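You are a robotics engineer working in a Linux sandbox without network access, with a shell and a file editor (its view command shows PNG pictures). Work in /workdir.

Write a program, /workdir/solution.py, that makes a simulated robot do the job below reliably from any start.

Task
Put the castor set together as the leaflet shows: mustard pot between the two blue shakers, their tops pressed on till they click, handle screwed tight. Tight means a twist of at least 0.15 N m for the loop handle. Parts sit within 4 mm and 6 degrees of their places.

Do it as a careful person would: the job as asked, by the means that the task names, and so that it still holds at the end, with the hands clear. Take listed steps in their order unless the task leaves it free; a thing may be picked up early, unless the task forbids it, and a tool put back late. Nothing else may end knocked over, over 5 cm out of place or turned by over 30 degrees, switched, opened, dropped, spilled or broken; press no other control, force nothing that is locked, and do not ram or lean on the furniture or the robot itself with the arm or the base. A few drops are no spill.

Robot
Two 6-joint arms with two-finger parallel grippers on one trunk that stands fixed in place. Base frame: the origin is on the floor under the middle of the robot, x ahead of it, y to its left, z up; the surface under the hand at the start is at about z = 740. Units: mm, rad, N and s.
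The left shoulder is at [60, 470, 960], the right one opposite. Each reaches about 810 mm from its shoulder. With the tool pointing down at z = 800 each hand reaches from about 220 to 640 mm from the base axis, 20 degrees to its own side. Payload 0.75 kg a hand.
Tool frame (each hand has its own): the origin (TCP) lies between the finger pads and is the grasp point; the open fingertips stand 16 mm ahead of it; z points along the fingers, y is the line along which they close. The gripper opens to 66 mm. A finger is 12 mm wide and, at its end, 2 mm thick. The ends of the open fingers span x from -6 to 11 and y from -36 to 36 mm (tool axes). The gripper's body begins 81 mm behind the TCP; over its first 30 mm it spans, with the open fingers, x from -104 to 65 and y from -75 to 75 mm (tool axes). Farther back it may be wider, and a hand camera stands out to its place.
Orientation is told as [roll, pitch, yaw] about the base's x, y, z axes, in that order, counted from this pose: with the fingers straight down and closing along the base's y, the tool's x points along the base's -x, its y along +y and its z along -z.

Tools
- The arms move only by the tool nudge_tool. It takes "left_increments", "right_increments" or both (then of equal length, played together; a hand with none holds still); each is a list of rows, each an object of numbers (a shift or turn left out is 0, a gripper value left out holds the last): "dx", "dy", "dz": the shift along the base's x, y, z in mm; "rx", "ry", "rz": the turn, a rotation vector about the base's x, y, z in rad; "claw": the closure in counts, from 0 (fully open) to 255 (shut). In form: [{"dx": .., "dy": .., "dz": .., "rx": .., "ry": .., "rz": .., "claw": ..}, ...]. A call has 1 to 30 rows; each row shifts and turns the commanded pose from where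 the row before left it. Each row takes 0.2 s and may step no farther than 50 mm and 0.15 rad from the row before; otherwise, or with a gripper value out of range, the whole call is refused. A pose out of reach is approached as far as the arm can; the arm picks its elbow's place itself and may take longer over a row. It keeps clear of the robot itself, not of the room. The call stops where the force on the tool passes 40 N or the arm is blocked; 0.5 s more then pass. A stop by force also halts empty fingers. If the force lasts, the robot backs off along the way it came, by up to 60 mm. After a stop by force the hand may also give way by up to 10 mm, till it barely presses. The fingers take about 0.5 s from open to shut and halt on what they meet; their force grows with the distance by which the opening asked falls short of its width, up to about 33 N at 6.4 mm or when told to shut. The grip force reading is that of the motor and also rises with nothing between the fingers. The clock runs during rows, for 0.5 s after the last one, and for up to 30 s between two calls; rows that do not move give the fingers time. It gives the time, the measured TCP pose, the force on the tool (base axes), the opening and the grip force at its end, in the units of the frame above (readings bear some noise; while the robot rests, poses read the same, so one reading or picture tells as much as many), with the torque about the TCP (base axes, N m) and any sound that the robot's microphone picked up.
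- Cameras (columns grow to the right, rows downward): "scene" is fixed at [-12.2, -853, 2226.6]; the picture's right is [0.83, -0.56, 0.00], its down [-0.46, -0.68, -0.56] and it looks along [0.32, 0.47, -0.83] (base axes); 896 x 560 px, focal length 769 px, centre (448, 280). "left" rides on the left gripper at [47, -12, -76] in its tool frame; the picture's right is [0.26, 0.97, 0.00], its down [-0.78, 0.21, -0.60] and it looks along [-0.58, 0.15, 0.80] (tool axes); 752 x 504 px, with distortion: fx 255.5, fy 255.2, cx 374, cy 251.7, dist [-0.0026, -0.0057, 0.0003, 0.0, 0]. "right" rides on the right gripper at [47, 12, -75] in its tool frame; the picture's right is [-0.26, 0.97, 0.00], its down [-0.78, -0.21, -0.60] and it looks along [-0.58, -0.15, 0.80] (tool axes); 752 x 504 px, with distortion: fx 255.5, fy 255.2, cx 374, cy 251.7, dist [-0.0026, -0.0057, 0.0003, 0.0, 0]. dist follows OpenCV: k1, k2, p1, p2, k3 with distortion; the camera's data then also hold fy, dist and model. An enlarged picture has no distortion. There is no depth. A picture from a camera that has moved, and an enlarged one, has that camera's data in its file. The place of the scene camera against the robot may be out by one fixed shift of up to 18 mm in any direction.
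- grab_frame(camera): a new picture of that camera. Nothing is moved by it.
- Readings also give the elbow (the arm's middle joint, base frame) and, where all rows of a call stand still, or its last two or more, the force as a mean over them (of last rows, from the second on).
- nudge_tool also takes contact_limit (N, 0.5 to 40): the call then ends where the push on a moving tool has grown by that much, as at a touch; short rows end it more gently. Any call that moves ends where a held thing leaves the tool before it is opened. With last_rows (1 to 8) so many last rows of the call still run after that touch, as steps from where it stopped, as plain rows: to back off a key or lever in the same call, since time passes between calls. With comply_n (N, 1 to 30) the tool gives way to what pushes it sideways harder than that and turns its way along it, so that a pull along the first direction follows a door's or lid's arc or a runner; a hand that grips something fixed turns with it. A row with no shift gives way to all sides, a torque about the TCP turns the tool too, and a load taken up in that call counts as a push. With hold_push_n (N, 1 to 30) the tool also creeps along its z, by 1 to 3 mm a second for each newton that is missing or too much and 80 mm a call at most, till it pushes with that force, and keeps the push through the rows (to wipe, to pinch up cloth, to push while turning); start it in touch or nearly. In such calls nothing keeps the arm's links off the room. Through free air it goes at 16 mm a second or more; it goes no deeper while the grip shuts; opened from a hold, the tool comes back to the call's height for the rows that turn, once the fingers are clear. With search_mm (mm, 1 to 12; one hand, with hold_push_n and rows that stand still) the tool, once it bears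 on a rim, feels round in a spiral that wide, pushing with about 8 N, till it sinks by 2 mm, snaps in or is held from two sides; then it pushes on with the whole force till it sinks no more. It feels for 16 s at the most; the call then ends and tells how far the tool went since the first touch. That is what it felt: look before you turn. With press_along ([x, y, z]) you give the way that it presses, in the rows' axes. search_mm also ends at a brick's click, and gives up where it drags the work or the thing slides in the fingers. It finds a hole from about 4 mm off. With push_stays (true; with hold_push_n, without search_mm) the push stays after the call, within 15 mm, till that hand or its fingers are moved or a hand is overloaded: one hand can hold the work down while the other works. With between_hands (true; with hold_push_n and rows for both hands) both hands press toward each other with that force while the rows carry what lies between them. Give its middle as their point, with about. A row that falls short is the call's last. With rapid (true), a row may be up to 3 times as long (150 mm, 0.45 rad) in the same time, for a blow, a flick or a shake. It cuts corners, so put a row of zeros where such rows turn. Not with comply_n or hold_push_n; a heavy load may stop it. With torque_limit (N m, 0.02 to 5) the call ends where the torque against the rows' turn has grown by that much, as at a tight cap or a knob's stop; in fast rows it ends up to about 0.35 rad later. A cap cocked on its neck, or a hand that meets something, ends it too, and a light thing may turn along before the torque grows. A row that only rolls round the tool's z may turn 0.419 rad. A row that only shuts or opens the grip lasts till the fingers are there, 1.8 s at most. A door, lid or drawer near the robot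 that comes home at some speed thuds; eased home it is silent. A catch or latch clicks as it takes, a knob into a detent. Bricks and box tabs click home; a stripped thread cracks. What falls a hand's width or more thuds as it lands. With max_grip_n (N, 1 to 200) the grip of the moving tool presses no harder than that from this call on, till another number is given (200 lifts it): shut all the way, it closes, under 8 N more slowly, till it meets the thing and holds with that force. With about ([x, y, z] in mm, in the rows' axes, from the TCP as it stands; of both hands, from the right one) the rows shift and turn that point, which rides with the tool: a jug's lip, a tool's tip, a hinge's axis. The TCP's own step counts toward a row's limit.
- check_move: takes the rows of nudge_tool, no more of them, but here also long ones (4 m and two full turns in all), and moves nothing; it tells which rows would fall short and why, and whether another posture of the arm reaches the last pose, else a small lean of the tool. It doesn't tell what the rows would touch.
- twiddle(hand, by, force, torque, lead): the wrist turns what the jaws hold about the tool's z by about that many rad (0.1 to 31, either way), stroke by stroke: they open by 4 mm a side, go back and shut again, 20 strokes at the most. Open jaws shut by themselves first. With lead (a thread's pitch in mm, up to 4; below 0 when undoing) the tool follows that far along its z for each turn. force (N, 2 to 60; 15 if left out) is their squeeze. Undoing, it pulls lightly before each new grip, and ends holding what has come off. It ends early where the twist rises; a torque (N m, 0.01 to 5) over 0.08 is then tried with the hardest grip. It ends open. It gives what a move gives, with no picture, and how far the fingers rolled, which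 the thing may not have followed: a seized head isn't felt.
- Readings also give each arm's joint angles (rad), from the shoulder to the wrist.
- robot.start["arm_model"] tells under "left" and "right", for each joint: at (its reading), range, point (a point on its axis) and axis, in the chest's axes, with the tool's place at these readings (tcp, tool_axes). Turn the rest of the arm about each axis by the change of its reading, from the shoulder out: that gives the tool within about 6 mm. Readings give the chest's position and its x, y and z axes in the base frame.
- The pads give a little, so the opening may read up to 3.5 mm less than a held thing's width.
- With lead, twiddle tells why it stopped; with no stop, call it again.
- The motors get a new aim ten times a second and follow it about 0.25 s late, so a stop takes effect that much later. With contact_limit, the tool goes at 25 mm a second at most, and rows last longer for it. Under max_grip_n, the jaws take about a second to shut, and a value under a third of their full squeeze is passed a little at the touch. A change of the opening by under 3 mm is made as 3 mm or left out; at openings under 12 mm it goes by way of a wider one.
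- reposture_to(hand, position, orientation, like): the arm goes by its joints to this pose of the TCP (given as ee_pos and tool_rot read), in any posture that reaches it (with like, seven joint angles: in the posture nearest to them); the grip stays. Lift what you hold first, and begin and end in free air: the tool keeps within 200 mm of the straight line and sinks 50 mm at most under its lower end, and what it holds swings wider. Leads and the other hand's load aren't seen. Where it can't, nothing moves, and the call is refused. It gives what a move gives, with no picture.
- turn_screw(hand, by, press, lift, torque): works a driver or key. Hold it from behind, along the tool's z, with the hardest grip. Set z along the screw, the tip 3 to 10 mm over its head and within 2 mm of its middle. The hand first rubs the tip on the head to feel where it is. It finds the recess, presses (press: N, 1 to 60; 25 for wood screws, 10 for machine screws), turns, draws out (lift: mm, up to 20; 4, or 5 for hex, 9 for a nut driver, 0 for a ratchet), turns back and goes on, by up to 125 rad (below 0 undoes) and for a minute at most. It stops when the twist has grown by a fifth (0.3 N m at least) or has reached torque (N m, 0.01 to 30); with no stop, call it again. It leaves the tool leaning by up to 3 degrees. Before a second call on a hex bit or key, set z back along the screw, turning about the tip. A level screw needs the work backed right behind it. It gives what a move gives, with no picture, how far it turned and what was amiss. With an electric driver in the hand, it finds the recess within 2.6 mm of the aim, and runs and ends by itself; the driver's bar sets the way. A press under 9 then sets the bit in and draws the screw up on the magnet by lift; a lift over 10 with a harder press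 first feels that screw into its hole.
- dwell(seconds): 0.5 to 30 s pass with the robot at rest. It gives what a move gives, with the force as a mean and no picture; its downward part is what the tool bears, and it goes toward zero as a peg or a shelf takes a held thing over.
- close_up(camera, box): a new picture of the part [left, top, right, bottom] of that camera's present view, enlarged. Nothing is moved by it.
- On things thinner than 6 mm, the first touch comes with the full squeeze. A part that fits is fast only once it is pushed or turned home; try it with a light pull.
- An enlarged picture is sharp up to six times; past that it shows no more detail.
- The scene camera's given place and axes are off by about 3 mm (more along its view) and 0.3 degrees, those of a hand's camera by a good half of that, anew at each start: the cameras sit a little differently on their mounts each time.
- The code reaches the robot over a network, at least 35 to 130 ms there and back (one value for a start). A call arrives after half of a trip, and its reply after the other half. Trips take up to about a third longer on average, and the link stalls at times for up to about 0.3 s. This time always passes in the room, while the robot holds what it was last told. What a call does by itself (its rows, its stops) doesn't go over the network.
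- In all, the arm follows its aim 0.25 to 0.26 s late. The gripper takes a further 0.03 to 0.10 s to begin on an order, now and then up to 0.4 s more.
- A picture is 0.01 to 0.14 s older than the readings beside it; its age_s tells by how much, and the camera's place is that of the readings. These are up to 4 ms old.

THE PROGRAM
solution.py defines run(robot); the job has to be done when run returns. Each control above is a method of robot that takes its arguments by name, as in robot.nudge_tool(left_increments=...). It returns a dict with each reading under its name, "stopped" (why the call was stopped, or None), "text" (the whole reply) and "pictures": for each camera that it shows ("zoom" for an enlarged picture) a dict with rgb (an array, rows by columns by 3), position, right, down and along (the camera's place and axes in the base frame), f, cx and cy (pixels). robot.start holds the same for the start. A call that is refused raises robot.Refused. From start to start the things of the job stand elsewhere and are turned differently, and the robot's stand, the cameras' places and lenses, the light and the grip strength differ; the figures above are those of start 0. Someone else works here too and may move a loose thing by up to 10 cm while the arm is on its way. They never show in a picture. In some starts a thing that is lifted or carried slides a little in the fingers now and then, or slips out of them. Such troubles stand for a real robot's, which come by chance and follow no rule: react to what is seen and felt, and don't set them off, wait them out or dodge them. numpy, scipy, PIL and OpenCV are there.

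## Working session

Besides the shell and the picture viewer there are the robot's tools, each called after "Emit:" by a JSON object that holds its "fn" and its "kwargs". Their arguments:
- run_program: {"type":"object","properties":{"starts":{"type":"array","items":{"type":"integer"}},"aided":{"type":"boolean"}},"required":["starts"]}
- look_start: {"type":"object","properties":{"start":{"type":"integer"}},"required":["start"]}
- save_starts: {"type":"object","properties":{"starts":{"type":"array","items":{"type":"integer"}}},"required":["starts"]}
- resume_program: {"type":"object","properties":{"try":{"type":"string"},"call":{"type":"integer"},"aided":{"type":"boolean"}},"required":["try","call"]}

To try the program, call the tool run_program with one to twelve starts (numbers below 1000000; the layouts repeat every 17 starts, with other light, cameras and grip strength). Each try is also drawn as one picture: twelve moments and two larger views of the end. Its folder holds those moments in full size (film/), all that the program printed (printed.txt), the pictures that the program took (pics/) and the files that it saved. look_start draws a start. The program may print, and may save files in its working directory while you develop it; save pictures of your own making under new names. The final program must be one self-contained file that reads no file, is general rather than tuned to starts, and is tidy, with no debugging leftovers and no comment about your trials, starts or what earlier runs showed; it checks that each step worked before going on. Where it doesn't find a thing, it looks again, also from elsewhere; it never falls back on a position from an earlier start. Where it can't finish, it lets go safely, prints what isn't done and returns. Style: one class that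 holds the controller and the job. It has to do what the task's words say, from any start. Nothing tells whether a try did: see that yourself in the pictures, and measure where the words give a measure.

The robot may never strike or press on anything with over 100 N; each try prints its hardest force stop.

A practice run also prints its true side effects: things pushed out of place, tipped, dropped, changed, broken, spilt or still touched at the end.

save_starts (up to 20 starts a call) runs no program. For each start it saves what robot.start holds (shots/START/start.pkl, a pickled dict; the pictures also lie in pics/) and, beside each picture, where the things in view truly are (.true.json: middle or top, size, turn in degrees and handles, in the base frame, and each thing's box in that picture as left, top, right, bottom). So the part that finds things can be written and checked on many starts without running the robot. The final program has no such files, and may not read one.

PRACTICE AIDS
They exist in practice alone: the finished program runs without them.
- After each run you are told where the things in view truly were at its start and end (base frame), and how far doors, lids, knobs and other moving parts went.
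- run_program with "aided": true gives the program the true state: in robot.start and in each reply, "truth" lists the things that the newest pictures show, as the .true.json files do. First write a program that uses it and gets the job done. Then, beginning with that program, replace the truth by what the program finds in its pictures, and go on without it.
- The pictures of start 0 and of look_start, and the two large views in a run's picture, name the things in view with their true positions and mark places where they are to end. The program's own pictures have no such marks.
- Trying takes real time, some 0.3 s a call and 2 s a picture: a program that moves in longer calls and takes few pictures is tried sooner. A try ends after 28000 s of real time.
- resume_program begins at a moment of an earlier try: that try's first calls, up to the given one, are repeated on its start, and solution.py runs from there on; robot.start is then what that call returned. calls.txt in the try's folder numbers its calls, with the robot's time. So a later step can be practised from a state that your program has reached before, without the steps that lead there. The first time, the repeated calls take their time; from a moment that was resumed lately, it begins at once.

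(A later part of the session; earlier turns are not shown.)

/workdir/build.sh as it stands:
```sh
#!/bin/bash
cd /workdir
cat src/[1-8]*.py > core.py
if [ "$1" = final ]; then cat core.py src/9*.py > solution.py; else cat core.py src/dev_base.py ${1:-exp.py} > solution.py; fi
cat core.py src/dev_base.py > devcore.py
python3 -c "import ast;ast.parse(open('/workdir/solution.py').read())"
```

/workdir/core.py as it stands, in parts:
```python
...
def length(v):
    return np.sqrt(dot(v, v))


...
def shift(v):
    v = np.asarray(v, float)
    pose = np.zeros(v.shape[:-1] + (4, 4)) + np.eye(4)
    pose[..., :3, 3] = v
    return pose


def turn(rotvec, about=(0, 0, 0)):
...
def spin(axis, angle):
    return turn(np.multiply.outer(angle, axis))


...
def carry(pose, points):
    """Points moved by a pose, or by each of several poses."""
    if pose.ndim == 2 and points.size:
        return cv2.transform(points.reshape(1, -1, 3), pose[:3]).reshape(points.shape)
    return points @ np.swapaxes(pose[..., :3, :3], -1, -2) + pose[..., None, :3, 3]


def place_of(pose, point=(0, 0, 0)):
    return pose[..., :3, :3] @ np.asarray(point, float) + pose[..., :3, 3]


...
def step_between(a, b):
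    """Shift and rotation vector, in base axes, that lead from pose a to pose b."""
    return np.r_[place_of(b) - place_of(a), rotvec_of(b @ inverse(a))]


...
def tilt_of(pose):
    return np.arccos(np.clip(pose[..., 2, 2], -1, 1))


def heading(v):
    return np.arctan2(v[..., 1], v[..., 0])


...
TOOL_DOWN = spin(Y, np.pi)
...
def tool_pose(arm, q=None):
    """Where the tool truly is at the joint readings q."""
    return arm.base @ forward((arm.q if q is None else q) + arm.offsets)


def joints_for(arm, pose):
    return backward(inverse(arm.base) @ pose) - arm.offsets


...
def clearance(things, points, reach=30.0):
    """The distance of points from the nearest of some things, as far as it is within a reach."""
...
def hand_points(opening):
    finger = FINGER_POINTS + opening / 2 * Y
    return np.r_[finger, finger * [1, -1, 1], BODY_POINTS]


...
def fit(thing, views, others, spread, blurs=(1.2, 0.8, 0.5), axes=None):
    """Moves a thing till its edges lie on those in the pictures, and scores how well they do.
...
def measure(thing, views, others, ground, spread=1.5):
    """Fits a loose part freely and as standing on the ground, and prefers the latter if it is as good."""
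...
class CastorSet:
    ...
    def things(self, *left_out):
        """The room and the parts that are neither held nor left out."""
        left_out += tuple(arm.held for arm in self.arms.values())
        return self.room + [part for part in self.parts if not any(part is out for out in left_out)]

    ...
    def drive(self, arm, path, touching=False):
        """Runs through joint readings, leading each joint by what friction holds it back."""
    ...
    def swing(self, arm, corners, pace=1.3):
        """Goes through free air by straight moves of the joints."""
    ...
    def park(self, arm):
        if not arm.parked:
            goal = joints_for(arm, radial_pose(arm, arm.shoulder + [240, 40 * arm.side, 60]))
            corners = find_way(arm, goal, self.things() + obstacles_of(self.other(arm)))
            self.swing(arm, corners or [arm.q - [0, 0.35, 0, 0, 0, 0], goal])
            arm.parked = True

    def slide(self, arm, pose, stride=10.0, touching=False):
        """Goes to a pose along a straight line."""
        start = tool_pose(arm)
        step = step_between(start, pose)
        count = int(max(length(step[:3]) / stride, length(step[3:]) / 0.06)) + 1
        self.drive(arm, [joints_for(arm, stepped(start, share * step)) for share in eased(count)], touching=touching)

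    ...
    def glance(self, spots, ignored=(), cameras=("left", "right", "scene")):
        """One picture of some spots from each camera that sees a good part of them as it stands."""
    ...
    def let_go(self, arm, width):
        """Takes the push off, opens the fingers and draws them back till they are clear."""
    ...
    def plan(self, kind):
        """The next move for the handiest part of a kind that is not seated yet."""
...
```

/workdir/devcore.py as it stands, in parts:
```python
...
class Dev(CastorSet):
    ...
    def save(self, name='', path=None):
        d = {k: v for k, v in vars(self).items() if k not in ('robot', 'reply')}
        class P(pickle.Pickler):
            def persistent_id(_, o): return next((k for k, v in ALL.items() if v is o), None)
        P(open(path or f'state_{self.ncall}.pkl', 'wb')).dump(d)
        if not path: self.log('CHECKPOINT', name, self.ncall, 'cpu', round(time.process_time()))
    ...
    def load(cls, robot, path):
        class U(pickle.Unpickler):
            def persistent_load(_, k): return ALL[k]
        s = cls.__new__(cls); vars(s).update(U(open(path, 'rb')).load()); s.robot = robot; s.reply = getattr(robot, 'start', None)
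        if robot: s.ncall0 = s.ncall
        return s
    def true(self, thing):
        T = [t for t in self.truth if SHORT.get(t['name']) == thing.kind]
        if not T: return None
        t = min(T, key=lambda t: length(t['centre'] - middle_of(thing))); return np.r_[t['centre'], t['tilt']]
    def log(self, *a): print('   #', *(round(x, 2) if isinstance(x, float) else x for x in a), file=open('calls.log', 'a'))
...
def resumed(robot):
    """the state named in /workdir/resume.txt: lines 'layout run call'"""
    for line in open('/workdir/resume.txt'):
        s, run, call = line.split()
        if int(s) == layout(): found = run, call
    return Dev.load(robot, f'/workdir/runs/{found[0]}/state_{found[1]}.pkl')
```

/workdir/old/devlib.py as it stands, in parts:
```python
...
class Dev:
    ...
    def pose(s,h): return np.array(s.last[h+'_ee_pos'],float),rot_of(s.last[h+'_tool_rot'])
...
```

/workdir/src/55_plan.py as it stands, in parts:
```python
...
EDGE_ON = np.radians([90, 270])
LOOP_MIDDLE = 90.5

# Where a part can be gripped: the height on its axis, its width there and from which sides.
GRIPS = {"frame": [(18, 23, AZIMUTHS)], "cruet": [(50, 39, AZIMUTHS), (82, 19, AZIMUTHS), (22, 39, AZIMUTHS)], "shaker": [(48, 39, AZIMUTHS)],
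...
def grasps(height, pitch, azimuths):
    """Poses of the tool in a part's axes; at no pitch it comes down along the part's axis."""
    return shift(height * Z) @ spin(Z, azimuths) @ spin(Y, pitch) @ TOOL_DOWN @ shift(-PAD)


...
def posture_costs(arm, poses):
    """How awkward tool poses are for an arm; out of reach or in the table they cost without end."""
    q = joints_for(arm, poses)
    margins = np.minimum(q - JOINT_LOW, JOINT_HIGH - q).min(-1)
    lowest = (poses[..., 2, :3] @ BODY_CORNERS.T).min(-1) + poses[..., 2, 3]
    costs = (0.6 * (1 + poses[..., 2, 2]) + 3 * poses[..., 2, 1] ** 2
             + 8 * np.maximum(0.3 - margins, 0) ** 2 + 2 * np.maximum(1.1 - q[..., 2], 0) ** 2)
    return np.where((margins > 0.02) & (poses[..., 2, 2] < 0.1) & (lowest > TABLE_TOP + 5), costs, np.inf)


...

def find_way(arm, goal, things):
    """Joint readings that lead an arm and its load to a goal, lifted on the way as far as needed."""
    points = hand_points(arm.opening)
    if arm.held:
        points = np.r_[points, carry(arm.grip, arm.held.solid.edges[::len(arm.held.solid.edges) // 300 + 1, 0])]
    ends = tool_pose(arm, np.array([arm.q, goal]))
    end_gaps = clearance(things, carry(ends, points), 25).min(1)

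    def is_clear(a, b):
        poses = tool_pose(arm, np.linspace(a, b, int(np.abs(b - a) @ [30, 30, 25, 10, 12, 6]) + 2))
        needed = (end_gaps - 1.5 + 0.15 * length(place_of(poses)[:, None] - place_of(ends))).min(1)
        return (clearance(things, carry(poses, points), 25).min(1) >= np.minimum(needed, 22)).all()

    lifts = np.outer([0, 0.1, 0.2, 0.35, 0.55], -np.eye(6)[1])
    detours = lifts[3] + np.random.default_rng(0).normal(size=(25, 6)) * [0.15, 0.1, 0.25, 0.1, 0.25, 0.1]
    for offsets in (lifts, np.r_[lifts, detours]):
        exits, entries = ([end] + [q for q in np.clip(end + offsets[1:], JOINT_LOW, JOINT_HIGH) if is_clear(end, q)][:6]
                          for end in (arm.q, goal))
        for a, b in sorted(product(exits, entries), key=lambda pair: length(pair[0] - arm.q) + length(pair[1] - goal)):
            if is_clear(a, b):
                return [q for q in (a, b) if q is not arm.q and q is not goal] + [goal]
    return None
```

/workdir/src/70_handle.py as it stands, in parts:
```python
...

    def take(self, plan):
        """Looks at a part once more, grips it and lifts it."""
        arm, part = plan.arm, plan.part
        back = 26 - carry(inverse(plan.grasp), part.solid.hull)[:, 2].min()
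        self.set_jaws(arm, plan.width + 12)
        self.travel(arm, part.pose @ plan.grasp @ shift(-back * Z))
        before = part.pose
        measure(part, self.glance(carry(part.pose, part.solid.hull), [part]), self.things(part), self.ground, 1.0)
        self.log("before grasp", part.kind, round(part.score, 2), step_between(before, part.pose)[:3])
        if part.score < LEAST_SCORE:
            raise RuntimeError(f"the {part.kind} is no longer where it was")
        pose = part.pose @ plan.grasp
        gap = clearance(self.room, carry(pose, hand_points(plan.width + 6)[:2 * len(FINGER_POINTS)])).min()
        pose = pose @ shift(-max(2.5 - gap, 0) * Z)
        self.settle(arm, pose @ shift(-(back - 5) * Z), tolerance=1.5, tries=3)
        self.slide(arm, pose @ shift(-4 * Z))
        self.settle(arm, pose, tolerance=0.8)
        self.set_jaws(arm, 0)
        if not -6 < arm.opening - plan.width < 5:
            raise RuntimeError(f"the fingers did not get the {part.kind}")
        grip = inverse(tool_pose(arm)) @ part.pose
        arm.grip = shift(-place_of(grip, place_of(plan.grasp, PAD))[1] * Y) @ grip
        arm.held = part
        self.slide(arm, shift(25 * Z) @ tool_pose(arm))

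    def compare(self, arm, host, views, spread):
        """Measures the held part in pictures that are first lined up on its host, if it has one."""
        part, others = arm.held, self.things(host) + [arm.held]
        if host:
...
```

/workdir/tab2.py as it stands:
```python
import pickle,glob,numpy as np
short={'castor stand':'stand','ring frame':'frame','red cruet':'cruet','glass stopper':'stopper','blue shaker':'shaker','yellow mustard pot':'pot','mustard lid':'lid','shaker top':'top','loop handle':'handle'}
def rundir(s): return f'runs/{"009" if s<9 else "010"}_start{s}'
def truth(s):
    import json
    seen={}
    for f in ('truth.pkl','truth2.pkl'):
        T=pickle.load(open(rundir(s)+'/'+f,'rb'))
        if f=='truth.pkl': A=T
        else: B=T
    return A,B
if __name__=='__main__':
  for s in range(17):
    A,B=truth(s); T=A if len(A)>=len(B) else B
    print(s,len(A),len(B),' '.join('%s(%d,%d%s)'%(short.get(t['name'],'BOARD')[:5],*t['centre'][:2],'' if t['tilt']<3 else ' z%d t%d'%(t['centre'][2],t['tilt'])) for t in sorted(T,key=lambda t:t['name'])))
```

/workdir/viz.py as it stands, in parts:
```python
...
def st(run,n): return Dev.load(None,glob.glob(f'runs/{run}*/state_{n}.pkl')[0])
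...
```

```bash
cd /workdir && export OMP_NUM_THREADS=1 OPENBLAS_NUM_THREADS=1 && ./build.sh && cat > t1.py <<'EOF'
from viz import *
d=st('022',548); plan=d.cur; a=plan.arm
np.set_printoptions(precision=2)
t=tool_pose(a); c=place_of(a.held.pose)
for k in range(8): print(k, joints_for(a,turn(-0.2*k*Z,c)@t))
EOF
python3 t1.py; python3 tab2.py | head -40
```

```text
0 [0.35 0.53 1.47 0.77 1.01 1.56]
1 [0.38 0.46 1.6  0.79 0.82 1.69]
2 [0.42 0.4  1.69 0.77 0.64 1.87]
3 [0.47 0.36 1.76 0.67 0.47 2.14]
4 [0.54 0.34 1.8  0.34 0.33 2.64]
5 [ 0.61  0.33  1.81 -0.24  0.31 -2.89]
6 [ 0.67  0.35  1.78 -0.66  0.42 -2.29]
7 [ 0.73  0.39  1.72 -0.82  0.58 -1.96]
0 14 13 shake(521,-128) shake(507,-181) stand(468,8) stopp(576,-382) stopp(649,-194) handl(456,384 z757 t94) lid(667,-140 z760 t28) BOARD(508,17) cruet(726,-341 z759 t90) cruet(405,-216) frame(455,204) top(452,-134) top(458,-204) pot(610,-270)
1 14 13 shake(527,-87) shake(529,-157) stand(484,53) stopp(487,-441 z749 t89) stopp(668,-169) handl(521,383 z757 t94) lid(402,-101) BOARD(523,58) cruet(608,-155) cruet(638,117) frame(512,257) top(457,-89) top(459,-159) pot(613,-250)
2 14 13 shake(531,-178) shake(533,-248) stand(469,-32) stopp(647,-142) stopp(669,-219) handl(517,312) lid(466,-354) BOARD(527,-33) cruet(588,-397) cruet(663,-284) frame(481,180) top(461,-180) top(463,-250) pot(610,-326)
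3 14 13 shake(568,-189) shake(567,-259) stand(451,-59) stopp(598,-429 z758 t89) stopp(645,-287) handl(571,301) lid(625,-102) BOARD(569,-44) cruet(658,-192) cruet(634,-30) frame(565,156) top(498,-188) top(484,-278) pot(645,-348)
4 14 13 shake(564,-169) shake(583,-224) stand(459,-33) stopp(465,-207) stopp(664,-395) handl(522,318 z757 t94) lid(655,-222) BOARD(561,-10) cruet(689,-92) cruet(787,-305 z760 t90) frame(590,185) top(506,-161) top(513,-231) pot(666,-296)
5 14 13 shake(501,-131) shake(498,-201) stand(499,14) stopp(637,-258) stopp(616,-195) handl(536,340 z757 t94) lid(474,-420 z760 t26) BOARD(509,13) cruet(556,-166) cruet(674,-341 z760 t90) frame(514,213) top(431,-128) top(428,-197) pot(568,-285)
6 14 13 shake(515,-32) shake(507,-108) stand(492,107) stopp(544,-263 z758 t89) stopp(632,-145) handl(494,503 z756 t95) lid(438,-188) BOARD(502,107) cruet(592,-40) cruet(677,31 z783 t50) frame(417,309) top(436,-40) top(437,-110) pot(570,-196)
7 14 13 shake(534,-95) shake(534,-165) stand(467,93) stopp(595,-379) stopp(479,-211) handl(548,412 z757 t94) lid(407,-72) BOARD(534,50) cruet(598,-315) cruet(663,-163) frame(601,291) top(464,-95) top(464,-165) pot(608,-245)
8 14 13 shake(535,-156) shake(537,-226) stand(403,-22) stopp(481,-284) stopp(591,-397) handl(536,403 z755 t96) lid(549,-16) BOARD(532,-11) cruet(655,168) cruet(650,1) frame(486,217) top(465,-158) top(467,-228) pot(600,-289)
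9 14 13 shake(565,2) shake(553,-87) stand(535,141) stopp(556,-189) stopp(575,-268) handl(531,486) lid(413,-88 z760 t41) BOARD(545,141) cruet(671,79) cruet(651,-23) frame(531,341) top(481,-6) top(484,-76) pot(632,-150)
10 14 13 shake(532,-99) shake(527,-188) stand(513,27) stopp(575,-384) stopp(537,-306) handl(501,411 z756 t93) lid(469,-297) BOARD(523,27) cruet(711,-143 z777 t64) cruet(629,-351) frame(503,268) top(456,-119) top(457,-189) pot(604,-266)
11 14 13 shake(543,-93) shake(545,-163) stand(413,50) stopp(608,-367) stopp(649,-167) handl(543,378 z757 t94) lid(689,-240 z760 t31) BOARD(541,52) cruet(718,161 z782 t54) cruet(589,29) frame(533,251) top(473,-94) top(485,-173) pot(609,-262)
12 14 13 shake(541,-96) shake(540,-166) stand(534,49) stopp(428,-154) stopp(555,-301) handl(536,440 z757 t94) lid(405,-398) BOARD(544,49) cruet(355,82 z760 t90) cruet(715,-121 z781 t55) frame(514,274) top(471,-95) top(470,-165) pot(629,-232)
13 14 13 shake(526,-167) shake(531,-237) stand(506,-23) stopp(499,-299) stopp(527,-438) handl(489,403 z753 t87) lid(635,-405) BOARD(516,-23) cruet(690,127 z778 t61) cruet(629,-157) frame(511,224) top(463,-162) top(461,-242) pot(597,-329)
14 14 13 shake(532,-70) shake(527,-140) stand(531,75) stopp(564,-307) stopp(529,-385 z749 t89) handl(576,449 z757 t94) lid(625,-317) BOARD(541,75) cruet(538,-205) cruet(651,-151) frame(557,273) top(473,-53) top(458,-135) pot(597,-224)
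15 14 13 shake(548,-305) shake(547,-375) stand(516,-177) stopp(644,-306) stopp(474,-659 z749 t89) handl(565,266 z755 t96) lid(404,-323 z760 t28) BOARD(551,-160) cruet(449,-432) cruet(672,-163) frame(512,56) top(478,-303) top(477,-373) pot(631,-461)
16 14 13 shake(502,-200) shake(502,-281) stand(546,-65) stopp(621,-203) stopp(552,-430) handl(455,313 z757 t95) lid(602,-419) BOARD(487,-66) cruet(492,-350) cruet(622,-266) frame(468,133) top(409,-206) top(432,-286) pot(582,-355)
```

```bash
cd /workdir && export OMP_NUM_THREADS=1 OPENBLAS_NUM_THREADS=1 && python3 - <<'EOF'
import re
p='src/55_plan.py'; s=open(p).read()
s=s.replace('''def find_way(arm, goal, things):''','''def plan_stroke(arms, handle, things):
    """The grasp of the seated handle's loop that lets it be turned far and with ease."""
    plans = []
    for arm, side, lean, pitch in product(arms, EDGE_ON, np.radians(range(-30, 31, 10)), np.radians(range(-40, 41, 10))):
        grasp = shift(LOOP_MIDDLE * Z) @ spin(Z, side) @ spin(X, lean) @ grasps(0, pitch, 0)
        poses = handle.pose @ spin(Z, -SWEEPS) @ grasp
        smooth = np.abs(np.diff(joints_for(arm, poses), axis=0, prepend=[joints_for(arm, poses[0])])).max(1) < 0.3
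        costs = np.maximum(posture_costs(arm, poses), posture_costs(arm, poses @ shift(-60 * Z)))
        gains = SWEEPS - np.maximum.accumulate(np.where(smooth, costs, np.inf)) - 2 * tilt_of(grasp @ TOOL_DOWN) - arm.parked / 4
        plans.append(Record(arm=arm, part=handle, grasp=grasp, width=46, sweep=SWEEPS[gains.argmax()], gain=gains.max()))
    for plan in sorted(plans, key=lambda plan: -plan.gain):
        poses = handle.pose @ spin(Z, -SWEEPS[SWEEPS <= plan.sweep]) @ plan.grasp
        if plan.sweep > 0.3 and clearance(things, carry(poses, hand_points(58))).min() > 5:
            return plan
    raise RuntimeError("no hand can turn the handle")


def find_way(arm, goal, things):''')
s=s.replace("LOOP_MIDDLE = 90.5\n","LOOP_MIDDLE = 90.5\nSWEEPS = np.radians(np.arange(0, 181, 5))\n")
open(p,'w').write(s)
p='src/70_handle.py'; s=open(p).read()
s=s.replace('''    def take(self, plan):
        """Looks at a part once more, grips it and lifts it."""''','''    def grip(self, plan):
        """Looks at a part once more and grips it."""''')
s=s.replace('''        measure(part, self.glance(carry(part.pose, part.solid.hull), [part]), self.things(part), self.ground, 1.0)
''','''        views = self.glance(carry(part.pose, part.solid.hull), [part])
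        if part.seat:
            fit(part, views, self.things(part), [1.5, 1.5, 1, 0.005, 0.005, 0.1])
        else:
            measure(part, views, self.things(part), self.ground, 1.0)
''')
s=s.replace('''        arm.held = part
        self.slide(arm, shift(25 * Z) @ tool_pose(arm))
''','''        arm.held = part

    def take(self, plan):
        self.grip(plan)
        self.slide(plan.arm, shift(25 * Z) @ tool_pose(plan.arm))
''')
open(p,'w').write(s)
EOF
./build.sh && cat > t1.py <<'EOF'
from viz import *
np.set_printoptions(precision=2)
for n in range(17):
    d=Dev.load(None,f'st/det{n}.pkl')
    S=[p for p in d.parts if p.kind=='stand'][0]; H=[p for p in d.parts if p.kind=='handle'][0]
    out=[]; h=0.3; t=time.time()
    for k in range(5):
        H.pose=S.pose@shift(68*Z)@spin(Z,h)
        try: p=plan_stroke(d.arms.values(),H,d.room)
        except RuntimeError: out.append('none'); break
        h-=p.sweep; out.append(f"{p.arm.hand[0]}{np.degrees(p.sweep):.0f}/t{np.degrees(tilt_of(p.grasp@TOOL_DOWN)):.0f}/e{joints_for(p.arm,H.pose@p.grasp)[2]:.2f}")
    print(n,[round(length((place_of(S.pose)-a.shoulder)[:2])) for a in d.arms.values()],*out,round((time.time()-t)/5,2))
EOF
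python3 t1.py
```

```text
0 [613, 625] l80/t22/e0.83 l95/t22/e0.71 l90/t22/e0.78 l90/t22/e0.78 l90/t22/e0.78 0.24
1 [596, 673] l85/t22/e1.02 l120/t28/e0.86 l100/t22/e0.91 l130/t30/e0.82 l105/t22/e0.89 0.22
2 [645, 597] r115/t22/e0.83 r115/t20/e0.77 r120/t22/e0.80 r95/t14/e0.72 r125/t22/e0.76 0.22
3 [657, 569] r115/t10/e0.87 r150/t14/e0.81 r125/t10/e0.84 r140/t14/e0.84 r130/t10/e0.82 0.23
4 [638, 591] r105/t20/e0.89 r125/t22/e0.81 r95/t14/e0.79 r120/t22/e0.84 r110/t20/e0.86 0.23
5 [630, 655] l100/t36/e0.86 l105/t31/e0.73 l110/t40/e0.82 r90/t41/e0.83 l105/t31/e0.71 0.22
6 [570, 723] l105/t14/e1.02 l140/t20/e0.89 l130/t14/e0.87 l140/t10/e0.76 l130/t14/e0.86 0.16
7 [555, 694] l170/t0/e0.84 l180/t0/e0.84 l180/t0/e0.84 l180/t0/e0.84 l180/t0/e0.84 0.15
8 [602, 561] r125/t14/e1.04 r135/t10/e0.92 r165/t22/e0.86 r155/t14/e0.87 r125/t10/e0.96 0.21
9 [575, 772] l115/t22/e1.05 l110/t10/e0.81 l125/t22/e0.98 l130/t22/e0.95 l105/t10/e0.84 0.23
10 [629, 672] l80/t22/e0.69 l55/t20/e0.76 l120/t40/e0.77 l60/t20/e0.73 l120/t40/e0.77 0.21
11 [551, 628] l180/t0/e0.87 l180/t0/e0.87 l180/t0/e0.87 l180/t0/e0.87 l180/t0/e0.87 0.21
12 [635, 702] l80/t28/e0.73 l70/t22/e0.61 l90/t31/e0.78 l90/t31/e0.75 l90/t31/e0.78 0.21
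13 [664, 633] r90/t28/e0.72 r90/t28/e0.76 r90/t28/e0.72 r90/t28/e0.76 r90/t28/e0.72 0.33
14 [620, 722] l85/t28/e0.96 l95/t28/e0.87 l85/t28/e0.96 l95/t28/e0.87 l85/t28/e0.96 0.23
15 [794, 545] r180/t0/e0.90 r180/t0/e0.90 r180/t0/e0.90 r180/t0/e0.90 r180/t0/e0.90 0.24
16 [725, 638] r90/t28/e0.71 r85/t28/e0.74 r100/t28/e0.61 r75/t28/e0.81 r70/t22/e0.65 0.17
```

```bash
cd /workdir && echo "15 022_start15 548" >> resume.txt && cat > exp.py <<'EOF'
def run(robot):
    d=resumed(robot); plan=d.cur; a=plan.arm; p=plan.part; seat=plan.place.seat; stand=seat.host
    def state(tag):
        place=stand.pose@seat.pose
        d.log(tag,step_between(place,p.pose)[:3],'head',round(np.degrees(heading(p.pose[:3,0]))),d.reply['right_contact_force'],d.reply['right_ft_torque'],'lag',(a.aim-a.q)*1000)
    d.let_go(a,46); p.seat=seat
    for n in range(3):
        s=plan_stroke(d.arms.values(),p,d.things(p)); a=s.arm
        d.log('stroke',a.hand,np.degrees(s.sweep),np.degrees(tilt_of(s.grasp@TOOL_DOWN)))
        d.grip(s); state('gripped'); d.log(d.true(p),d.true(stand))
        base=tool_pose(a); c=place_of(p.pose)
        try:
            for k in np.arange(0.4,s.sweep,0.4):
                d.drive(a,[joints_for(a,shift(-0.4*x*Z)@turn(-x*Z,c)@base) for x in np.linspace(k-0.4,k,6)[1:]],touching=True); state(round(k,1))
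                if abs(d.reply['right_ft_torque'][2])>0.45: raise RuntimeError('torque')
        except RuntimeError as e:
            d.log(e); d.save('stop'); break
        d.let_go(a,46); d.save('free')
EOF
./build.sh
```

```text
(no output)
```

Emit:
{"fn": "resume_program", "kwargs": {"try": "022_start15", "call": 13, "aided": true}}

```text
start 15: the program crashed; ended at 56 s after 13 calls; force stops 0; side effects: none; picture: runs/023_start15/film.png
truly, at the start (base frame, mm): castor stand middle [516.0, -177.0, 787.0], turned -7.0 degrees; ring frame middle [512.0, 56.0, 761.0], turned -4.0 degrees; red cruet middle [449.0, -432.0, 795.0], turned 14.0 degrees; glass stopper middle [644.0, -306.0, 769.0], turned -73.0 degrees; red cruet middle [672.0, -163.0, 795.0], turned -83.0 degrees; glass stopper middle [474.0, -659.0, 749.0], turned -22.0 degrees; blue shaker middle [548.0, -305.0, 786.0], turned -91.0 degrees; blue shaker middle [547.0, -375.0, 786.0], turned -91.0 degrees; yellow mustard pot middle [631.0, -461.0, 778.0], turned -108.0 degrees; mustard lid middle [404.0, -323.0, 760.0], turned 133.0 degrees; shaker top middle [478.0, -303.0, 760.0], turned -91.0 degrees; shaker top middle [477.0, -373.0, 760.0], turned -91.0 degrees; loop handle middle [565.0, 266.0, 755.0], turned 133.0 degrees; purple felt board middle [551.0, -160.0, 752.0], turned -91.0 degrees
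truly, at the end (base frame, mm): castor stand middle [516.0, -177.0, 787.0], turned -7.0 degrees; ring frame middle [512.0, 56.0, 761.0], turned -4.0 degrees; red cruet middle [449.0, -432.0, 795.0], turned 14.0 degrees; glass stopper middle [644.0, -306.0, 769.0], turned -73.0 degrees; red cruet middle [672.0, -163.0, 795.0], turned -83.0 degrees; glass stopper middle [474.0, -659.0, 749.0], turned -22.0 degrees; blue shaker middle [548.0, -305.0, 786.0], turned -91.0 degrees; blue shaker middle [547.0, -375.0, 786.0], turned -91.0 degrees; yellow mustard pot middle [631.0, -461.0, 778.0], turned -108.0 degrees; mustard lid middle [404.0, -323.0, 760.0], turned 133.0 degrees; shaker top middle [477.0, -373.0, 760.0], turned -91.0 degrees; loop handle middle [565.0, 266.0, 755.0], turned 133.0 degrees
Traceback (most recent call last):
  File "solution.py", line 1580, in run
    d.grip(s); state('gripped'); d.log(d.true(p),d.true(stand))
    ~~~~~~^^^
  File "solution.py", line 1347, in grip
    raise RuntimeError(f"the {part.kind} is no longer where it was")
RuntimeError: the handle is no longer where it was
```

```bash
cd /workdir && sed -n '545,552p' runs/022_start15/calls.txt | cut -c1-150; wc -l runs/022_start15/calls.txt
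```

```text
545 785.1 s nudge_tool
546 786.5 s nudge_tool
547 787.9 s nudge_tool
548 789.7 s nudge_tool
549 789.8 s close_up
550 789.9 s close_up
551 795.8 s nudge_tool
552 801.4 s nudge_tool
563 runs/022_start15/calls.txt
```

Emit:
{"fn": "resume_program", "kwargs": {"try": "022_start15", "call": 548, "aided": true}}

```text
start 15: the program ran to its end; ended at 920 s after 66 calls; force stops 0; side effects: none; picture: runs/024_start15/film.png
truly, at the start (base frame, mm): castor stand middle [516.0, -177.0, 787.0], turned -7.0 degrees; ring frame middle [512.0, 56.0, 761.0], turned -4.0 degrees; red cruet middle [449.0, -432.0, 795.0], turned 14.0 degrees; glass stopper middle [644.0, -306.0, 769.0], turned -73.0 degrees; red cruet middle [672.0, -163.0, 795.0], turned -83.0 degrees; glass stopper middle [474.0, -659.0, 749.0], turned -22.0 degrees; blue shaker middle [548.0, -305.0, 786.0], turned -91.0 degrees; blue shaker middle [547.0, -375.0, 786.0], turned -91.0 degrees; yellow mustard pot middle [631.0, -461.0, 778.0], turned -108.0 degrees; mustard lid middle [404.0, -323.0, 760.0], turned 133.0 degrees; shaker top middle [478.0, -303.0, 760.0], turned -91.0 degrees; shaker top middle [477.0, -373.0, 760.0], turned -91.0 degrees; loop handle middle [565.0, 266.0, 755.0], turned 133.0 degrees; purple felt board middle [551.0, -160.0, 752.0], turned -91.0 degrees
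truly, at the end (base frame, mm): castor stand middle [516.0, -177.0, 787.0], turned -7.0 degrees; ring frame middle [511.0, -177.0, 803.0], turned -89.0 degrees; red cruet middle [501.0, -232.0, 809.0], turned -104.0 degrees; glass stopper middle [501.0, -232.0, 863.0], turned -71.0 degrees; red cruet middle [461.0, -178.0, 809.0], turned -99.0 degrees; glass stopper middle [462.0, -177.0, 863.0], turned -90.0 degrees; blue shaker middle [499.0, -123.0, 800.0], turned 24.0 degrees; blue shaker middle [564.0, -210.0, 800.0], turned -124.0 degrees; yellow mustard pot middle [564.0, -143.0, 792.0], turned -40.0 degrees; mustard lid middle [564.0, -142.0, 830.0], turned -41.0 degrees; shaker top middle [564.0, -210.0, 839.0], turned -91.0 degrees; shaker top middle [499.0, -123.0, 839.0], turned 139.0 degrees; loop handle middle [516.0, -177.0, 874.0], turned 56.0 degrees; purple felt board middle [552.0, -160.0, 752.0], turned -91.0 degrees; castor set leaflet middle [808.0, -116.0, 873.0], turned -89.0 degrees
```

```bash
cd /workdir && ./lg 024
```

```text
# stroke right 180.0 0.0
# before grasp handle 0.44 [ 0.8 -1.1  0.3]
# settled 2 1.34 [1.1 0.8 0.5]
# settled 6 0.75 [-0.5  0.1 -1.4]
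# gripped [ 0.4 -0.6  4.1] head 176 [4.4, 2.9, 0.6] [0.21, -0.17, 0.01] lag [  1.  -50.1   6.6  -0.2  -1.1  -3.4]
# [ 515. -178.  875.    0.] [ 515. -178.  787.    0.]
# 0.4 [-0.2 -0.   3.9] head 153 [-18.7, -12.6, -0.4] [0.36, 0.04, 0.08] lag [  1.6 -12.7  -9.9  -4.3   3.7   0.8]
# 0.8 [ 0.1 -0.6  3.8] head 130 [-25.6, -16.3, 0.7] [0.01, -0.46, 0.08] lag [ -3.  -17.6  -0.9  -1.   -4.8   4.2]
# 1.2 [-0.2 -0.4  3.7] head 107 [-25.6, -14.9, 0.1] [-0.07, -0.43, 0.08] lag [ -1.5 -16.2  -3.3   2.5  -4.2   6.1]
# 1.6 [-0.1 -0.6  3.8] head 84 [-23.0, -15.8, 0.4] [0.55, -0.26, 0.08] lag [ -1.7 -17.1  -1.5   1.9  -6.4   2.3]
# 2.0 [-0.4 -0.7  3.7] head 61 [22.7, 14.1, 1.9] [-0.1, 0.35, 0.09] lag [ -1.9 -52.5   9.8   1.4  -7.8  -1.4]
# 2.4 [ 0.2 -1.   3.5] head 38 [21.1, 13.4, 1.8] [0.14, 0.04, 0.04] lag [ -1.3 -57.7  20.2   3.  -15.3  -0.1]
# 2.8 [-0.1 -1.2  3.4] head 15 [23.5, 14.5, 3.0] [-0.11, 0.19, 0.1] lag [ -2.  -56.6  18.7   3.9 -15.3   3.3]
# CHECKPOINT free 576 cpu 2
# stroke right 180.0 0.0
# before grasp handle 0.42 [ 0.8  1.  -0.1]
# settled 1 1.01 [0.2 0.9 0.9]
# settled 1 0.67 [ 0.6 -0.3 -0.2]
# gripped [ 0.7 -0.4  3.4] head 16 [9.1, 6.7, 13.0] [-0.34, 0.42, -0.06] lag [  2.2 -12.6   2.4  -4.1  -0.7   2.9]
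# [ 515. -177.  875.    0.] [ 515. -177.  787.    0.]
# 0.4 [-0.  -0.4  3.4] head -7 [-3.9, -1.7, 3.0] [-0.31, 0.21, 0.08] lag [ -1.8 -12.8  -8.5   2.4   1.4  10.4]
# 0.8 [0.1 0.  3.6] head -30 [-12.5, -8.4, 1.4] [-0.25, -0.07, 0.07] lag [ -1.7 -12.   -9.7   1.8  -0.6   9.8]
# 1.2 [0.4 0.3 3.4] head -53 [10.4, 7.1, -2.3] [-0.25, -0.27, 0.11] lag [ -1.9 -42.5  -7.1   2.2  10.7   9.2]
# 1.6 [0.2 0.1 3.4] head -76 [23.2, 15.9, 4.4] [-0.16, 0.37, 0.03] lag [ -2.6 -47.    1.7   2.3   1.9   3.4]
# 2.0 [0.3 0.2 3.2] head -99 [22.6, 15.7, 3.1] [-0.23, 0.46, 0.04] lag [ -1.4 -47.5   2.5   1.2   1.1   3.5]
# 2.4 [0.3 0.1 3.2] head -122 [0.9, 2.6, -6.5] [0.33, -0.46, 0.07] lag [ -2.1 -46.6   1.4  -3.7   0.8   5.2]
# 2.8 [0.2 0.1 3. ] head -144 [9.0, 7.1, -0.3] [0.32, -0.32, 0.05] lag [ -2.2 -49.2   6.   -5.   -3.2  10.8]
# CHECKPOINT free 594 cpu 2
# stroke right 180.0 0.0
# before grasp handle 0.46 [ 0.6 -0.1 -0.1]
# settled 2 0.41 [-0.1 -0.1  0.4]
# settled 1 0.44 [-0.3  0.   0.7]
# gripped [ 1.1 -0.1  2.9] head -145 [-13.0, -8.9, 2.5] [0.33, -0.41, 0.04] lag [  2.3 -15.5  10.6  -2.8  -6.   -1.9]
# [ 516. -177.  874.    0.] [ 516. -177.  787.    0.]
# 0.4 [ 0.8 -0.9  2.8] head -168 [-6.7, -4.4, 3.2] [-0.16, 0.24, 0.04] lag [ -0.2 -14.7  -7.5   2.3   1.    0.6]
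# 0.8 [ 0.8 -0.6  2.9] head 169 [-28.7, -18.6, -3.2] [0.28, -0.37, 0.07] lag [ -3.  -19.3   1.5   0.5  -7.3  -0.8]
# 1.2 [ 0.7 -0.3  2.6] head 147 [-25.8, -15.8, -3.6] [0.03, -0.45, 0.08] lag [ -2.3 -18.2   1.1   5.9  -6.7   6. ]
# 1.6 [ 0.2 -0.6  2.5] head 124 [-28.5, -18.5, -5.0] [0.1, -0.39, 0.09] lag [ -2.1 -22.3   8.5   4.9 -15.3   4.8]
# 2.0 [ 0.6 -0.2  2.4] head 101 [-24.9, -15.7, -4.3] [-0.02, -0.39, 0.08] lag [ -1.9 -18.4   0.8   3.6  -7.7   6.5]
# 2.4 [ 0.1 -0.1  2.3] head 78 [-5.3, -4.0, -9.5] [0.39, -0.29, 0.08] lag [ -1.4 -55.9  16.5   1.2  -9.5   5.5]
# 2.8 [ 0.4 -0.5  2.3] head 55 [22.6, 14.4, 2.7] [-0.05, 0.27, 0.01] lag [ -3.1 -51.7  10.5   3.2  -8.8   7.4]
# CHECKPOINT free 614 cpu 3
```

```bash
cd /workdir && cat > exp.py <<'EOF'
def run(robot):
    d=Dev(robot)
    for a in d.arms.values():
        d.park(a)
    for a in d.arms.values():
        out=[]
        for e in (1.2,1.0,0.9,0.8,0.7,0.6,0.5):
            q=np.array([0.0,1.25-e/2,e,0,1.0,0]); F=[]
            try:
                d.swing(a,[q])
                for s in (1,-1):
                    d.drive(a,[q+s*k*np.array([0,0.008,-0.016,0,0.008,0]) for k in (1,2,3)]); F.append(round(float(length(np.array(d.reply[a.hand+'_contact_force'])))))
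            except RuntimeError as x: F.append(str(x)[22:90])
            out.append((e,*F))
        print(a.hand,*out); d.park(a)
EOF
./build.sh
```

```text
(no output)
```

Emit:
{"fn": "run_program", "kwargs": {"starts": [3,12]}}

```text
start 3: the program ran to its end; ended at 84 s after 46 calls; force stops 2, the hardest at 40 N; side effects: none; picture: runs/025_start3/film.png
truly, at the start (base frame, mm): castor stand middle [451.0, -59.0, 787.0], turned -87.0 degrees; ring frame middle [565.0, 156.0, 761.0], turned -90.0 degrees; red cruet middle [658.0, -192.0, 795.0], turned -16.0 degrees; glass stopper middle [598.0, -429.0, 758.0], turned -92.0 degrees; red cruet middle [634.0, -30.0, 795.0], turned -129.0 degrees; glass stopper middle [645.0, -287.0, 769.0], turned -97.0 degrees; blue shaker middle [568.0, -189.0, 786.0], turned -90.0 degrees; blue shaker middle [567.0, -259.0, 786.0], turned -90.0 degrees; yellow mustard pot middle [645.0, -348.0, 778.0], turned 57.0 degrees; mustard lid middle [625.0, -102.0, 765.0], turned 3.0 degrees; shaker top middle [498.0, -188.0, 760.0], turned -90.0 degrees; shaker top middle [484.0, -278.0, 760.0], turned -126.0 degrees; loop handle middle [571.0, 301.0, 805.0], turned -90.0 degrees; purple felt board middle [569.0, -44.0, 752.0], turned -90.0 degrees
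truly, at the end (base frame, mm): castor stand middle [451.0, -59.0, 787.0], turned -87.0 degrees; ring frame middle [565.0, 156.0, 761.0], turned -90.0 degrees; red cruet middle [658.0, -192.0, 795.0], turned -16.0 degrees; glass stopper middle [598.0, -429.0, 758.0], turned -92.0 degrees; red cruet middle [634.0, -30.0, 795.0], turned -129.0 degrees; glass stopper middle [645.0, -287.0, 769.0], turned -97.0 degrees; blue shaker middle [568.0, -189.0, 786.0], turned -90.0 degrees; blue shaker middle [567.0, -259.0, 786.0], turned -90.0 degrees; yellow mustard pot middle [645.0, -348.0, 778.0], turned 57.0 degrees; mustard lid middle [625.0, -102.0, 765.0], turned 3.0 degrees; shaker top middle [498.0, -188.0, 760.0], turned -90.0 degrees; shaker top middle [484.0, -278.0, 760.0], turned -126.0 degrees; loop handle middle [571.0, 301.0, 805.0], turned -90.0 degrees
left (1.2, 25, 26) (1.0, 27, 29) (0.9, 29, 31) (0.8, 32, 35) (0.7, 35, 36) (0.6, 36, 39) (0.5, 33, 'ed: stopped in row 5 (left hand): the force on the tool passed its l')
right (1.2, 23, 24) (1.0, 29, 30) (0.9, 25, 32) (0.8, 32, 34) (0.7, 34, 37) (0.6, 35, 39) (0.5, 9, 'ped: stopped in row 5 (right hand): the force on the tool passed its')

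start 12: the program ran to its end; ended at 85 s after 46 calls; force stops 0; side effects: none; picture: runs/025_start12/film.png
truly, at the start (base frame, mm): castor stand middle [534.0, 49.0, 787.0], turned -91.0 degrees; ring frame middle [514.0, 274.0, 761.0], turned 172.0 degrees; red cruet middle [355.0, 82.0, 760.0], turned 85.0 degrees; glass stopper middle [428.0, -154.0, 769.0], turned -12.0 degrees; red cruet middle [715.0, -121.0, 781.0], turned 144.0 degrees; glass stopper middle [555.0, -301.0, 769.0], turned 138.0 degrees; blue shaker middle [541.0, -96.0, 786.0], turned -91.0 degrees; blue shaker middle [540.0, -166.0, 786.0], turned -91.0 degrees; yellow mustard pot middle [629.0, -232.0, 778.0], turned 135.0 degrees; mustard lid middle [405.0, -398.0, 756.0], turned -92.0 degrees; shaker top middle [471.0, -95.0, 760.0], turned -91.0 degrees; shaker top middle [470.0, -165.0, 760.0], turned -91.0 degrees; loop handle middle [536.0, 440.0, 757.0], turned -58.0 degrees; purple felt board middle [544.0, 49.0, 752.0], turned -91.0 degrees
truly, at the end (base frame, mm): castor stand middle [534.0, 49.0, 787.0], turned -91.0 degrees; ring frame middle [514.0, 274.0, 761.0], turned 172.0 degrees; red cruet middle [355.0, 82.0, 760.0], turned 85.0 degrees; glass stopper middle [428.0, -154.0, 769.0], turned -12.0 degrees; red cruet middle [715.0, -121.0, 781.0], turned 144.0 degrees; glass stopper middle [555.0, -301.0, 769.0], turned 138.0 degrees; blue shaker middle [541.0, -96.0, 786.0], turned -91.0 degrees; blue shaker middle [540.0, -166.0, 786.0], turned -91.0 degrees; yellow mustard pot middle [629.0, -232.0, 778.0], turned 135.0 degrees; mustard lid middle [405.0, -398.0, 756.0], turned -92.0 degrees; shaker top middle [471.0, -95.0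, 760.0], turned -91.0 degrees; shaker top middle [470.0, -165.0, 760.0], turned -91.0 degrees; loop handle middle [536.0, 440.0, 757.0], turned -58.0 degrees
left (1.2, 23, 24) (1.0, 26, 28) (0.9, 29, 31) (0.8, 31, 33) (0.7, 34, 36) (0.6, 34, 38) (0.5, 30, 37)
right (1.2, 23, 23) (1.0, 26, 28) (0.9, 28, 30) (0.8, 32, 32) (0.7, 33, 36) (0.6, 35, 37) (0.5, 31, 38)
```

```bash
cd /workdir && python3 - <<'EOF'
p='src/55_plan.py'; s=open(p).read()
s=s.replace('''    costs = (0.6 * (1 + poses[..., 2, 2]) + 3 * poses[..., 2, 1] ** 2
             + 8 * np.maximum(0.3 - margins, 0) ** 2 + 2 * np.maximum(1.1 - q[..., 2], 0) ** 2)''','''    costs = (0.6 * (1 + poses[..., 2, 2]) + 3 * poses[..., 2, 1] ** 2
             + 8 * np.maximum(0.3 - margins, 0) ** 2 + 30 * np.maximum(1.15 - q[..., 2], 0) ** 3)''')
open(p,'w').write(s)
EOF
echo "15 024_start15 614" >> resume.txt && cat > exp.py <<'EOF'
def run(robot):
    d=resumed(robot); plan=d.cur; a=plan.arm; p=plan.part; seat=plan.place.seat; stand=seat.host
    def state(tag):
        place=stand.pose@seat.pose
        d.log(tag,step_between(place,p.pose)[:3],'head',round(np.degrees(heading(p.pose[:3,0])),1),d.reply['right_ft_torque'][2],'lag',round((a.aim-a.q)[5]*1000),d.heard)
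    d.heard=[]
    for n in range(6):
        s=plan_stroke(d.arms.values(),p,d.things(p)); a=s.arm
        d.grip(s); state('gripped'); d.save('gripped'); d.s=s
        base=tool_pose(a); c=place_of(p.pose); k=0
        while k<s.sweep-0.2:
            d.drive(a,[joints_for(a,shift(-0.2*x*Z)@turn(-x*Z,c)@base) for x in np.linspace(k,k+0.2,4)[1:]],touching=True); k+=0.2
            if abs(d.reply['right_ft_torque'][2])>0.14:
                state(round(k,1)); d.save('tight')
                for j in range(6):
                    d.drive(a,[joints_for(a,shift(-0.2*x*Z)@turn(-x*Z,c)@base) for x in np.linspace(k,k+0.04,3)[1:]],touching=True); k+=0.04; state(round(k,2))
                    if abs(d.reply['right_ft_torque'][2])>0.5: break
                d.let_go(a,46); d.park(a); return
        state('end'); d.let_go(a,46)
EOF
./build.sh
```

```text
(no output)
```

Emit:
{"fn": "resume_program", "kwargs": {"try": "024_start15", "call": 614, "aided": true}}

```text
start 15: the program ran to its end; ended at 972 s after 28 calls; force stops 0; side effects: none; picture: runs/026_start15/film.png
truly, at the start (base frame, mm): castor stand middle [516.0, -177.0, 787.0], turned -7.0 degrees; ring frame middle [512.0, 56.0, 761.0], turned -4.0 degrees; red cruet middle [449.0, -432.0, 795.0], turned 14.0 degrees; glass stopper middle [644.0, -306.0, 769.0], turned -73.0 degrees; red cruet middle [672.0, -163.0, 795.0], turned -83.0 degrees; glass stopper middle [474.0, -659.0, 749.0], turned -22.0 degrees; blue shaker middle [548.0, -305.0, 786.0], turned -91.0 degrees; blue shaker middle [547.0, -375.0, 786.0], turned -91.0 degrees; yellow mustard pot middle [631.0, -461.0, 778.0], turned -108.0 degrees; mustard lid middle [404.0, -323.0, 760.0], turned 133.0 degrees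; shaker top middle [478.0, -303.0, 760.0], turned -91.0 degrees; shaker top middle [477.0, -373.0, 760.0], turned -91.0 degrees; loop handle middle [565.0, 266.0, 755.0], turned 133.0 degrees; purple felt board middle [551.0, -160.0, 752.0], turned -91.0 degrees
truly, at the end (base frame, mm): castor stand middle [516.0, -176.0, 787.0], turned -7.0 degrees; ring frame middle [511.0, -177.0, 803.0], turned -89.0 degrees; red cruet middle [501.0, -231.0, 809.0], turned -104.0 degrees; glass stopper middle [502.0, -231.0, 863.0], turned -71.0 degrees; red cruet middle [461.0, -177.0, 809.0], turned -98.0 degrees; glass stopper middle [462.0, -177.0, 863.0], turned -90.0 degrees; blue shaker middle [499.0, -123.0, 800.0], turned 24.0 degrees; blue shaker middle [564.0, -209.0, 800.0], turned -124.0 degrees; yellow mustard pot middle [564.0, -142.0, 792.0], turned -39.0 degrees; mustard lid middle [564.0, -141.0, 830.0], turned -40.0 degrees; shaker top middle [564.0, -209.0, 839.0], turned -91.0 degrees; shaker top middle [499.0, -123.0, 839.0], turned 139.0 degrees; loop handle middle [516.0, -176.0, 873.0], turned -72.0 degrees
```

```bash
cd /workdir && ./lg 026 | grep -v settled
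```

```text
# before grasp handle 0.45 [ 0.9  1.2 -0.5]
# gripped [1.1 0.5 2. ] head 55.8 -0.04 lag -2 []
# CHECKPOINT gripped 622 cpu 1
# 2.0 [ 0.5 -0.   1.6] head -58.5 0.2 lag 8 []
# CHECKPOINT tight 632 cpu 1
# 2.04 [ 1.1 -0.   1.7] head -61.2 0.09 lag -2 []
# 2.08 [1.  0.4 1.8] head -63.1 0.12 lag 8 []
# 2.12 [0.4 0.6 1.9] head -65.9 0.11 lag -1 []
# 2.16 [0.3 0.7 2. ] head -68.1 0.14 lag 2 []
# 2.2 [0.4 0.9 1.9] head -70.6 0.16 lag -1 []
# 2.24 [0.2 0.9 1.9] head -73.0 0.11 lag 0 []
```

```bash
cd /workdir && echo "15 026_start15 632" >> resume.txt && cat > exp.py <<'EOF'
def run(robot):
    d=resumed(robot); plan=d.cur; a=plan.arm; p=plan.part; seat=plan.place.seat; stand=seat.host
    def state(tag):
        place=stand.pose@seat.pose
        d.log(tag,step_between(place,p.pose)[:3],'head',round(np.degrees(heading(p.pose[:3,0])),1),d.reply['right_ft_torque'][2],'lag',round((a.aim-a.q)[5]*1000),d.heard)
    def truth():
        d.glance(carry(p.pose,p.solid.hull),[p],['scene']); d.log([{k:v for k,v in t.items() if k not in('box','size')} for t in d.truth if 'handle' in t['name'] or 'stand' in t['name']])
    base=tool_pose(a); c=place_of(p.pose); k=0
    while k<1.2:
        d.drive(a,[joints_for(a,shift(-0.2*x*Z)@turn(-x*Z,c)@base) for x in np.linspace(k,k+0.08,3)[1:]],touching=True); k+=0.08; state(round(k,2))
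        if abs(d.reply['right_ft_torque'][2])>0.6 or d.heard: break
    truth(); d.save('more'); d.let_go(a,46); truth()
EOF
./build.sh
```

```text
(no output)
```

Emit:
{"fn": "resume_program", "kwargs": {"try": "026_start15", "call": 632, "aided": true}}

```text
start 15: the program crashed; ended at 971 s after 13 calls; force stops 1, the hardest at 40 N; side effects: cs handle is still touched; picture: runs/027_start15/film.png
truly, at the start (base frame, mm): castor stand middle [516.0, -177.0, 787.0], turned -7.0 degrees; ring frame middle [512.0, 56.0, 761.0], turned -4.0 degrees; red cruet middle [449.0, -432.0, 795.0], turned 14.0 degrees; glass stopper middle [644.0, -306.0, 769.0], turned -73.0 degrees; red cruet middle [672.0, -163.0, 795.0], turned -83.0 degrees; glass stopper middle [474.0, -659.0, 749.0], turned -22.0 degrees; blue shaker middle [548.0, -305.0, 786.0], turned -91.0 degrees; blue shaker middle [547.0, -375.0, 786.0], turned -91.0 degrees; yellow mustard pot middle [631.0, -461.0, 778.0], turned -108.0 degrees; mustard lid middle [404.0, -323.0, 760.0], turned 133.0 degrees; shaker top middle [478.0, -303.0, 760.0], turned -91.0 degrees; shaker top middle [477.0, -373.0, 760.0], turned -91.0 degrees; loop handle middle [565.0, 266.0, 755.0], turned 133.0 degrees; purple felt board middle [551.0, -160.0, 752.0], turned -91.0 degrees
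truly, at the end (base frame, mm): castor stand middle [516.0, -176.0, 787.0], turned -6.0 degrees; ring frame middle [511.0, -176.0, 803.0], turned -89.0 degrees; red cruet middle [501.0, -231.0, 809.0], turned -104.0 degrees; glass stopper middle [502.0, -231.0, 863.0], turned -70.0 degrees; red cruet middle [461.0, -177.0, 809.0], turned -98.0 degrees; glass stopper middle [462.0, -177.0, 863.0], turned -89.0 degrees; blue shaker middle [499.0, -122.0, 800.0], turned 24.0 degrees; blue shaker middle [564.0, -208.0, 800.0], turned -124.0 degrees; yellow mustard pot middle [564.0, -141.0, 792.0], turned -39.0 degrees; mustard lid middle [564.0, -141.0, 830.0], turned -40.0 degrees; shaker top middle [564.0, -208.0, 839.0], turned -90.0 degrees; shaker top middle [499.0, -122.0, 839.0], turned 139.0 degrees; loop handle middle [516.0, -176.0, 873.0], turned -117.0 degrees; purple felt board middle [552.0, -160.0, 752.0], turned -91.0 degrees; castor set leaflet middle [808.0, -116.0, 873.0], turned -89.0 degrees
Traceback (most recent call last):
  File "solution.py", line 1580, in run
    d.drive(a,[joints_for(a,shift(-0.2*x*Z)@turn(-x*Z,c)@base) for x in np.linspace(k,k+0.08,3)[1:]],touching=True); k+=0.08; state(round(k,2))
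    ~~~~~~~^^^^^^^^^^^^^^^^^^^^^^^^^^^^^^^^^^^^^^^^^^^^^^^^^^^^^^^^^^^^^^^^^^^^^^^^^^^^^^^^^^^^^^^^^^^^^^^^^^^^^^^^
  File "solution.py", line 1086, in drive
    self.command(arm, aims[1:])
    ~~~~~~~~~~~~^^^^^^^^^^^^^^^
  File "solution.py", line 1076, in command
    raise RuntimeError(f"the {arm.hand} arm was stopped: {reply['stopped']}")
RuntimeError: the right arm was stopped: stopped in row 4 (right hand): the force on the tool passed its limit at 40 N (the readings are from after the stop); the commanded pose is now the measured one
```

```bash
cd /workdir && W=600 ./lg 027 | grep -v settled
```

```text
# 0.08 [ 0.2 -0.8  1.8] head -63.4 0.12 lag -1 []
# 0.16 [-0.1 -0.6  1.8] head -67.6 0.17 lag 5 []
# 0.24 [-0.3 -0.8  1.9] head -72.3 0.11 lag 5 []
# 0.32 [-0.1 -0.9  1.9] head -76.9 0.13 lag 3 []
# 0.4 [-0.1 -0.5  2.4] head -81.4 0.14 lag 7 []
# 0.48 [-0.1 -0.5  2.4] head -86.1 0.15 lag 5 []
# 0.56 [-0.2  0.1  2.5] head -90.6 0.15 lag 7 []
# 0.64 [-0.1  0.2  2.6] head -95.1 0.19 lag 6 []
# 0.72 [-0.1  0.2  2.6] head -99.7 0.22 lag 8 []
# 0.8 [-0.7  0.6  2.6] head -104.5 0.18 lag 9 []
# 0.88 [-0.7  0.6  2.8] head -109.0 0.14 lag 10 []
# 0.96 [-0.7  0.6  2.7] head -113.3 0.16 lag 14 []
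 nudge right=4 971.1 [ 520.2 -175.1  915.7] F [-7.5, -6.9, -2.9] T [0.24, -0.38, 0.1] w 43.7 24.7 stopped in row 4 (right hand): the force on the tool passed its limit at 40 N (the readings are from after the stop); the commanded pose is now the measured one stops so far: 1, the hardest at 40 N stopped in row 4 (right hand): the force on the tool passed its limit at 40 N (the readings are from after the stop); the commanded pose is now the measured one
```

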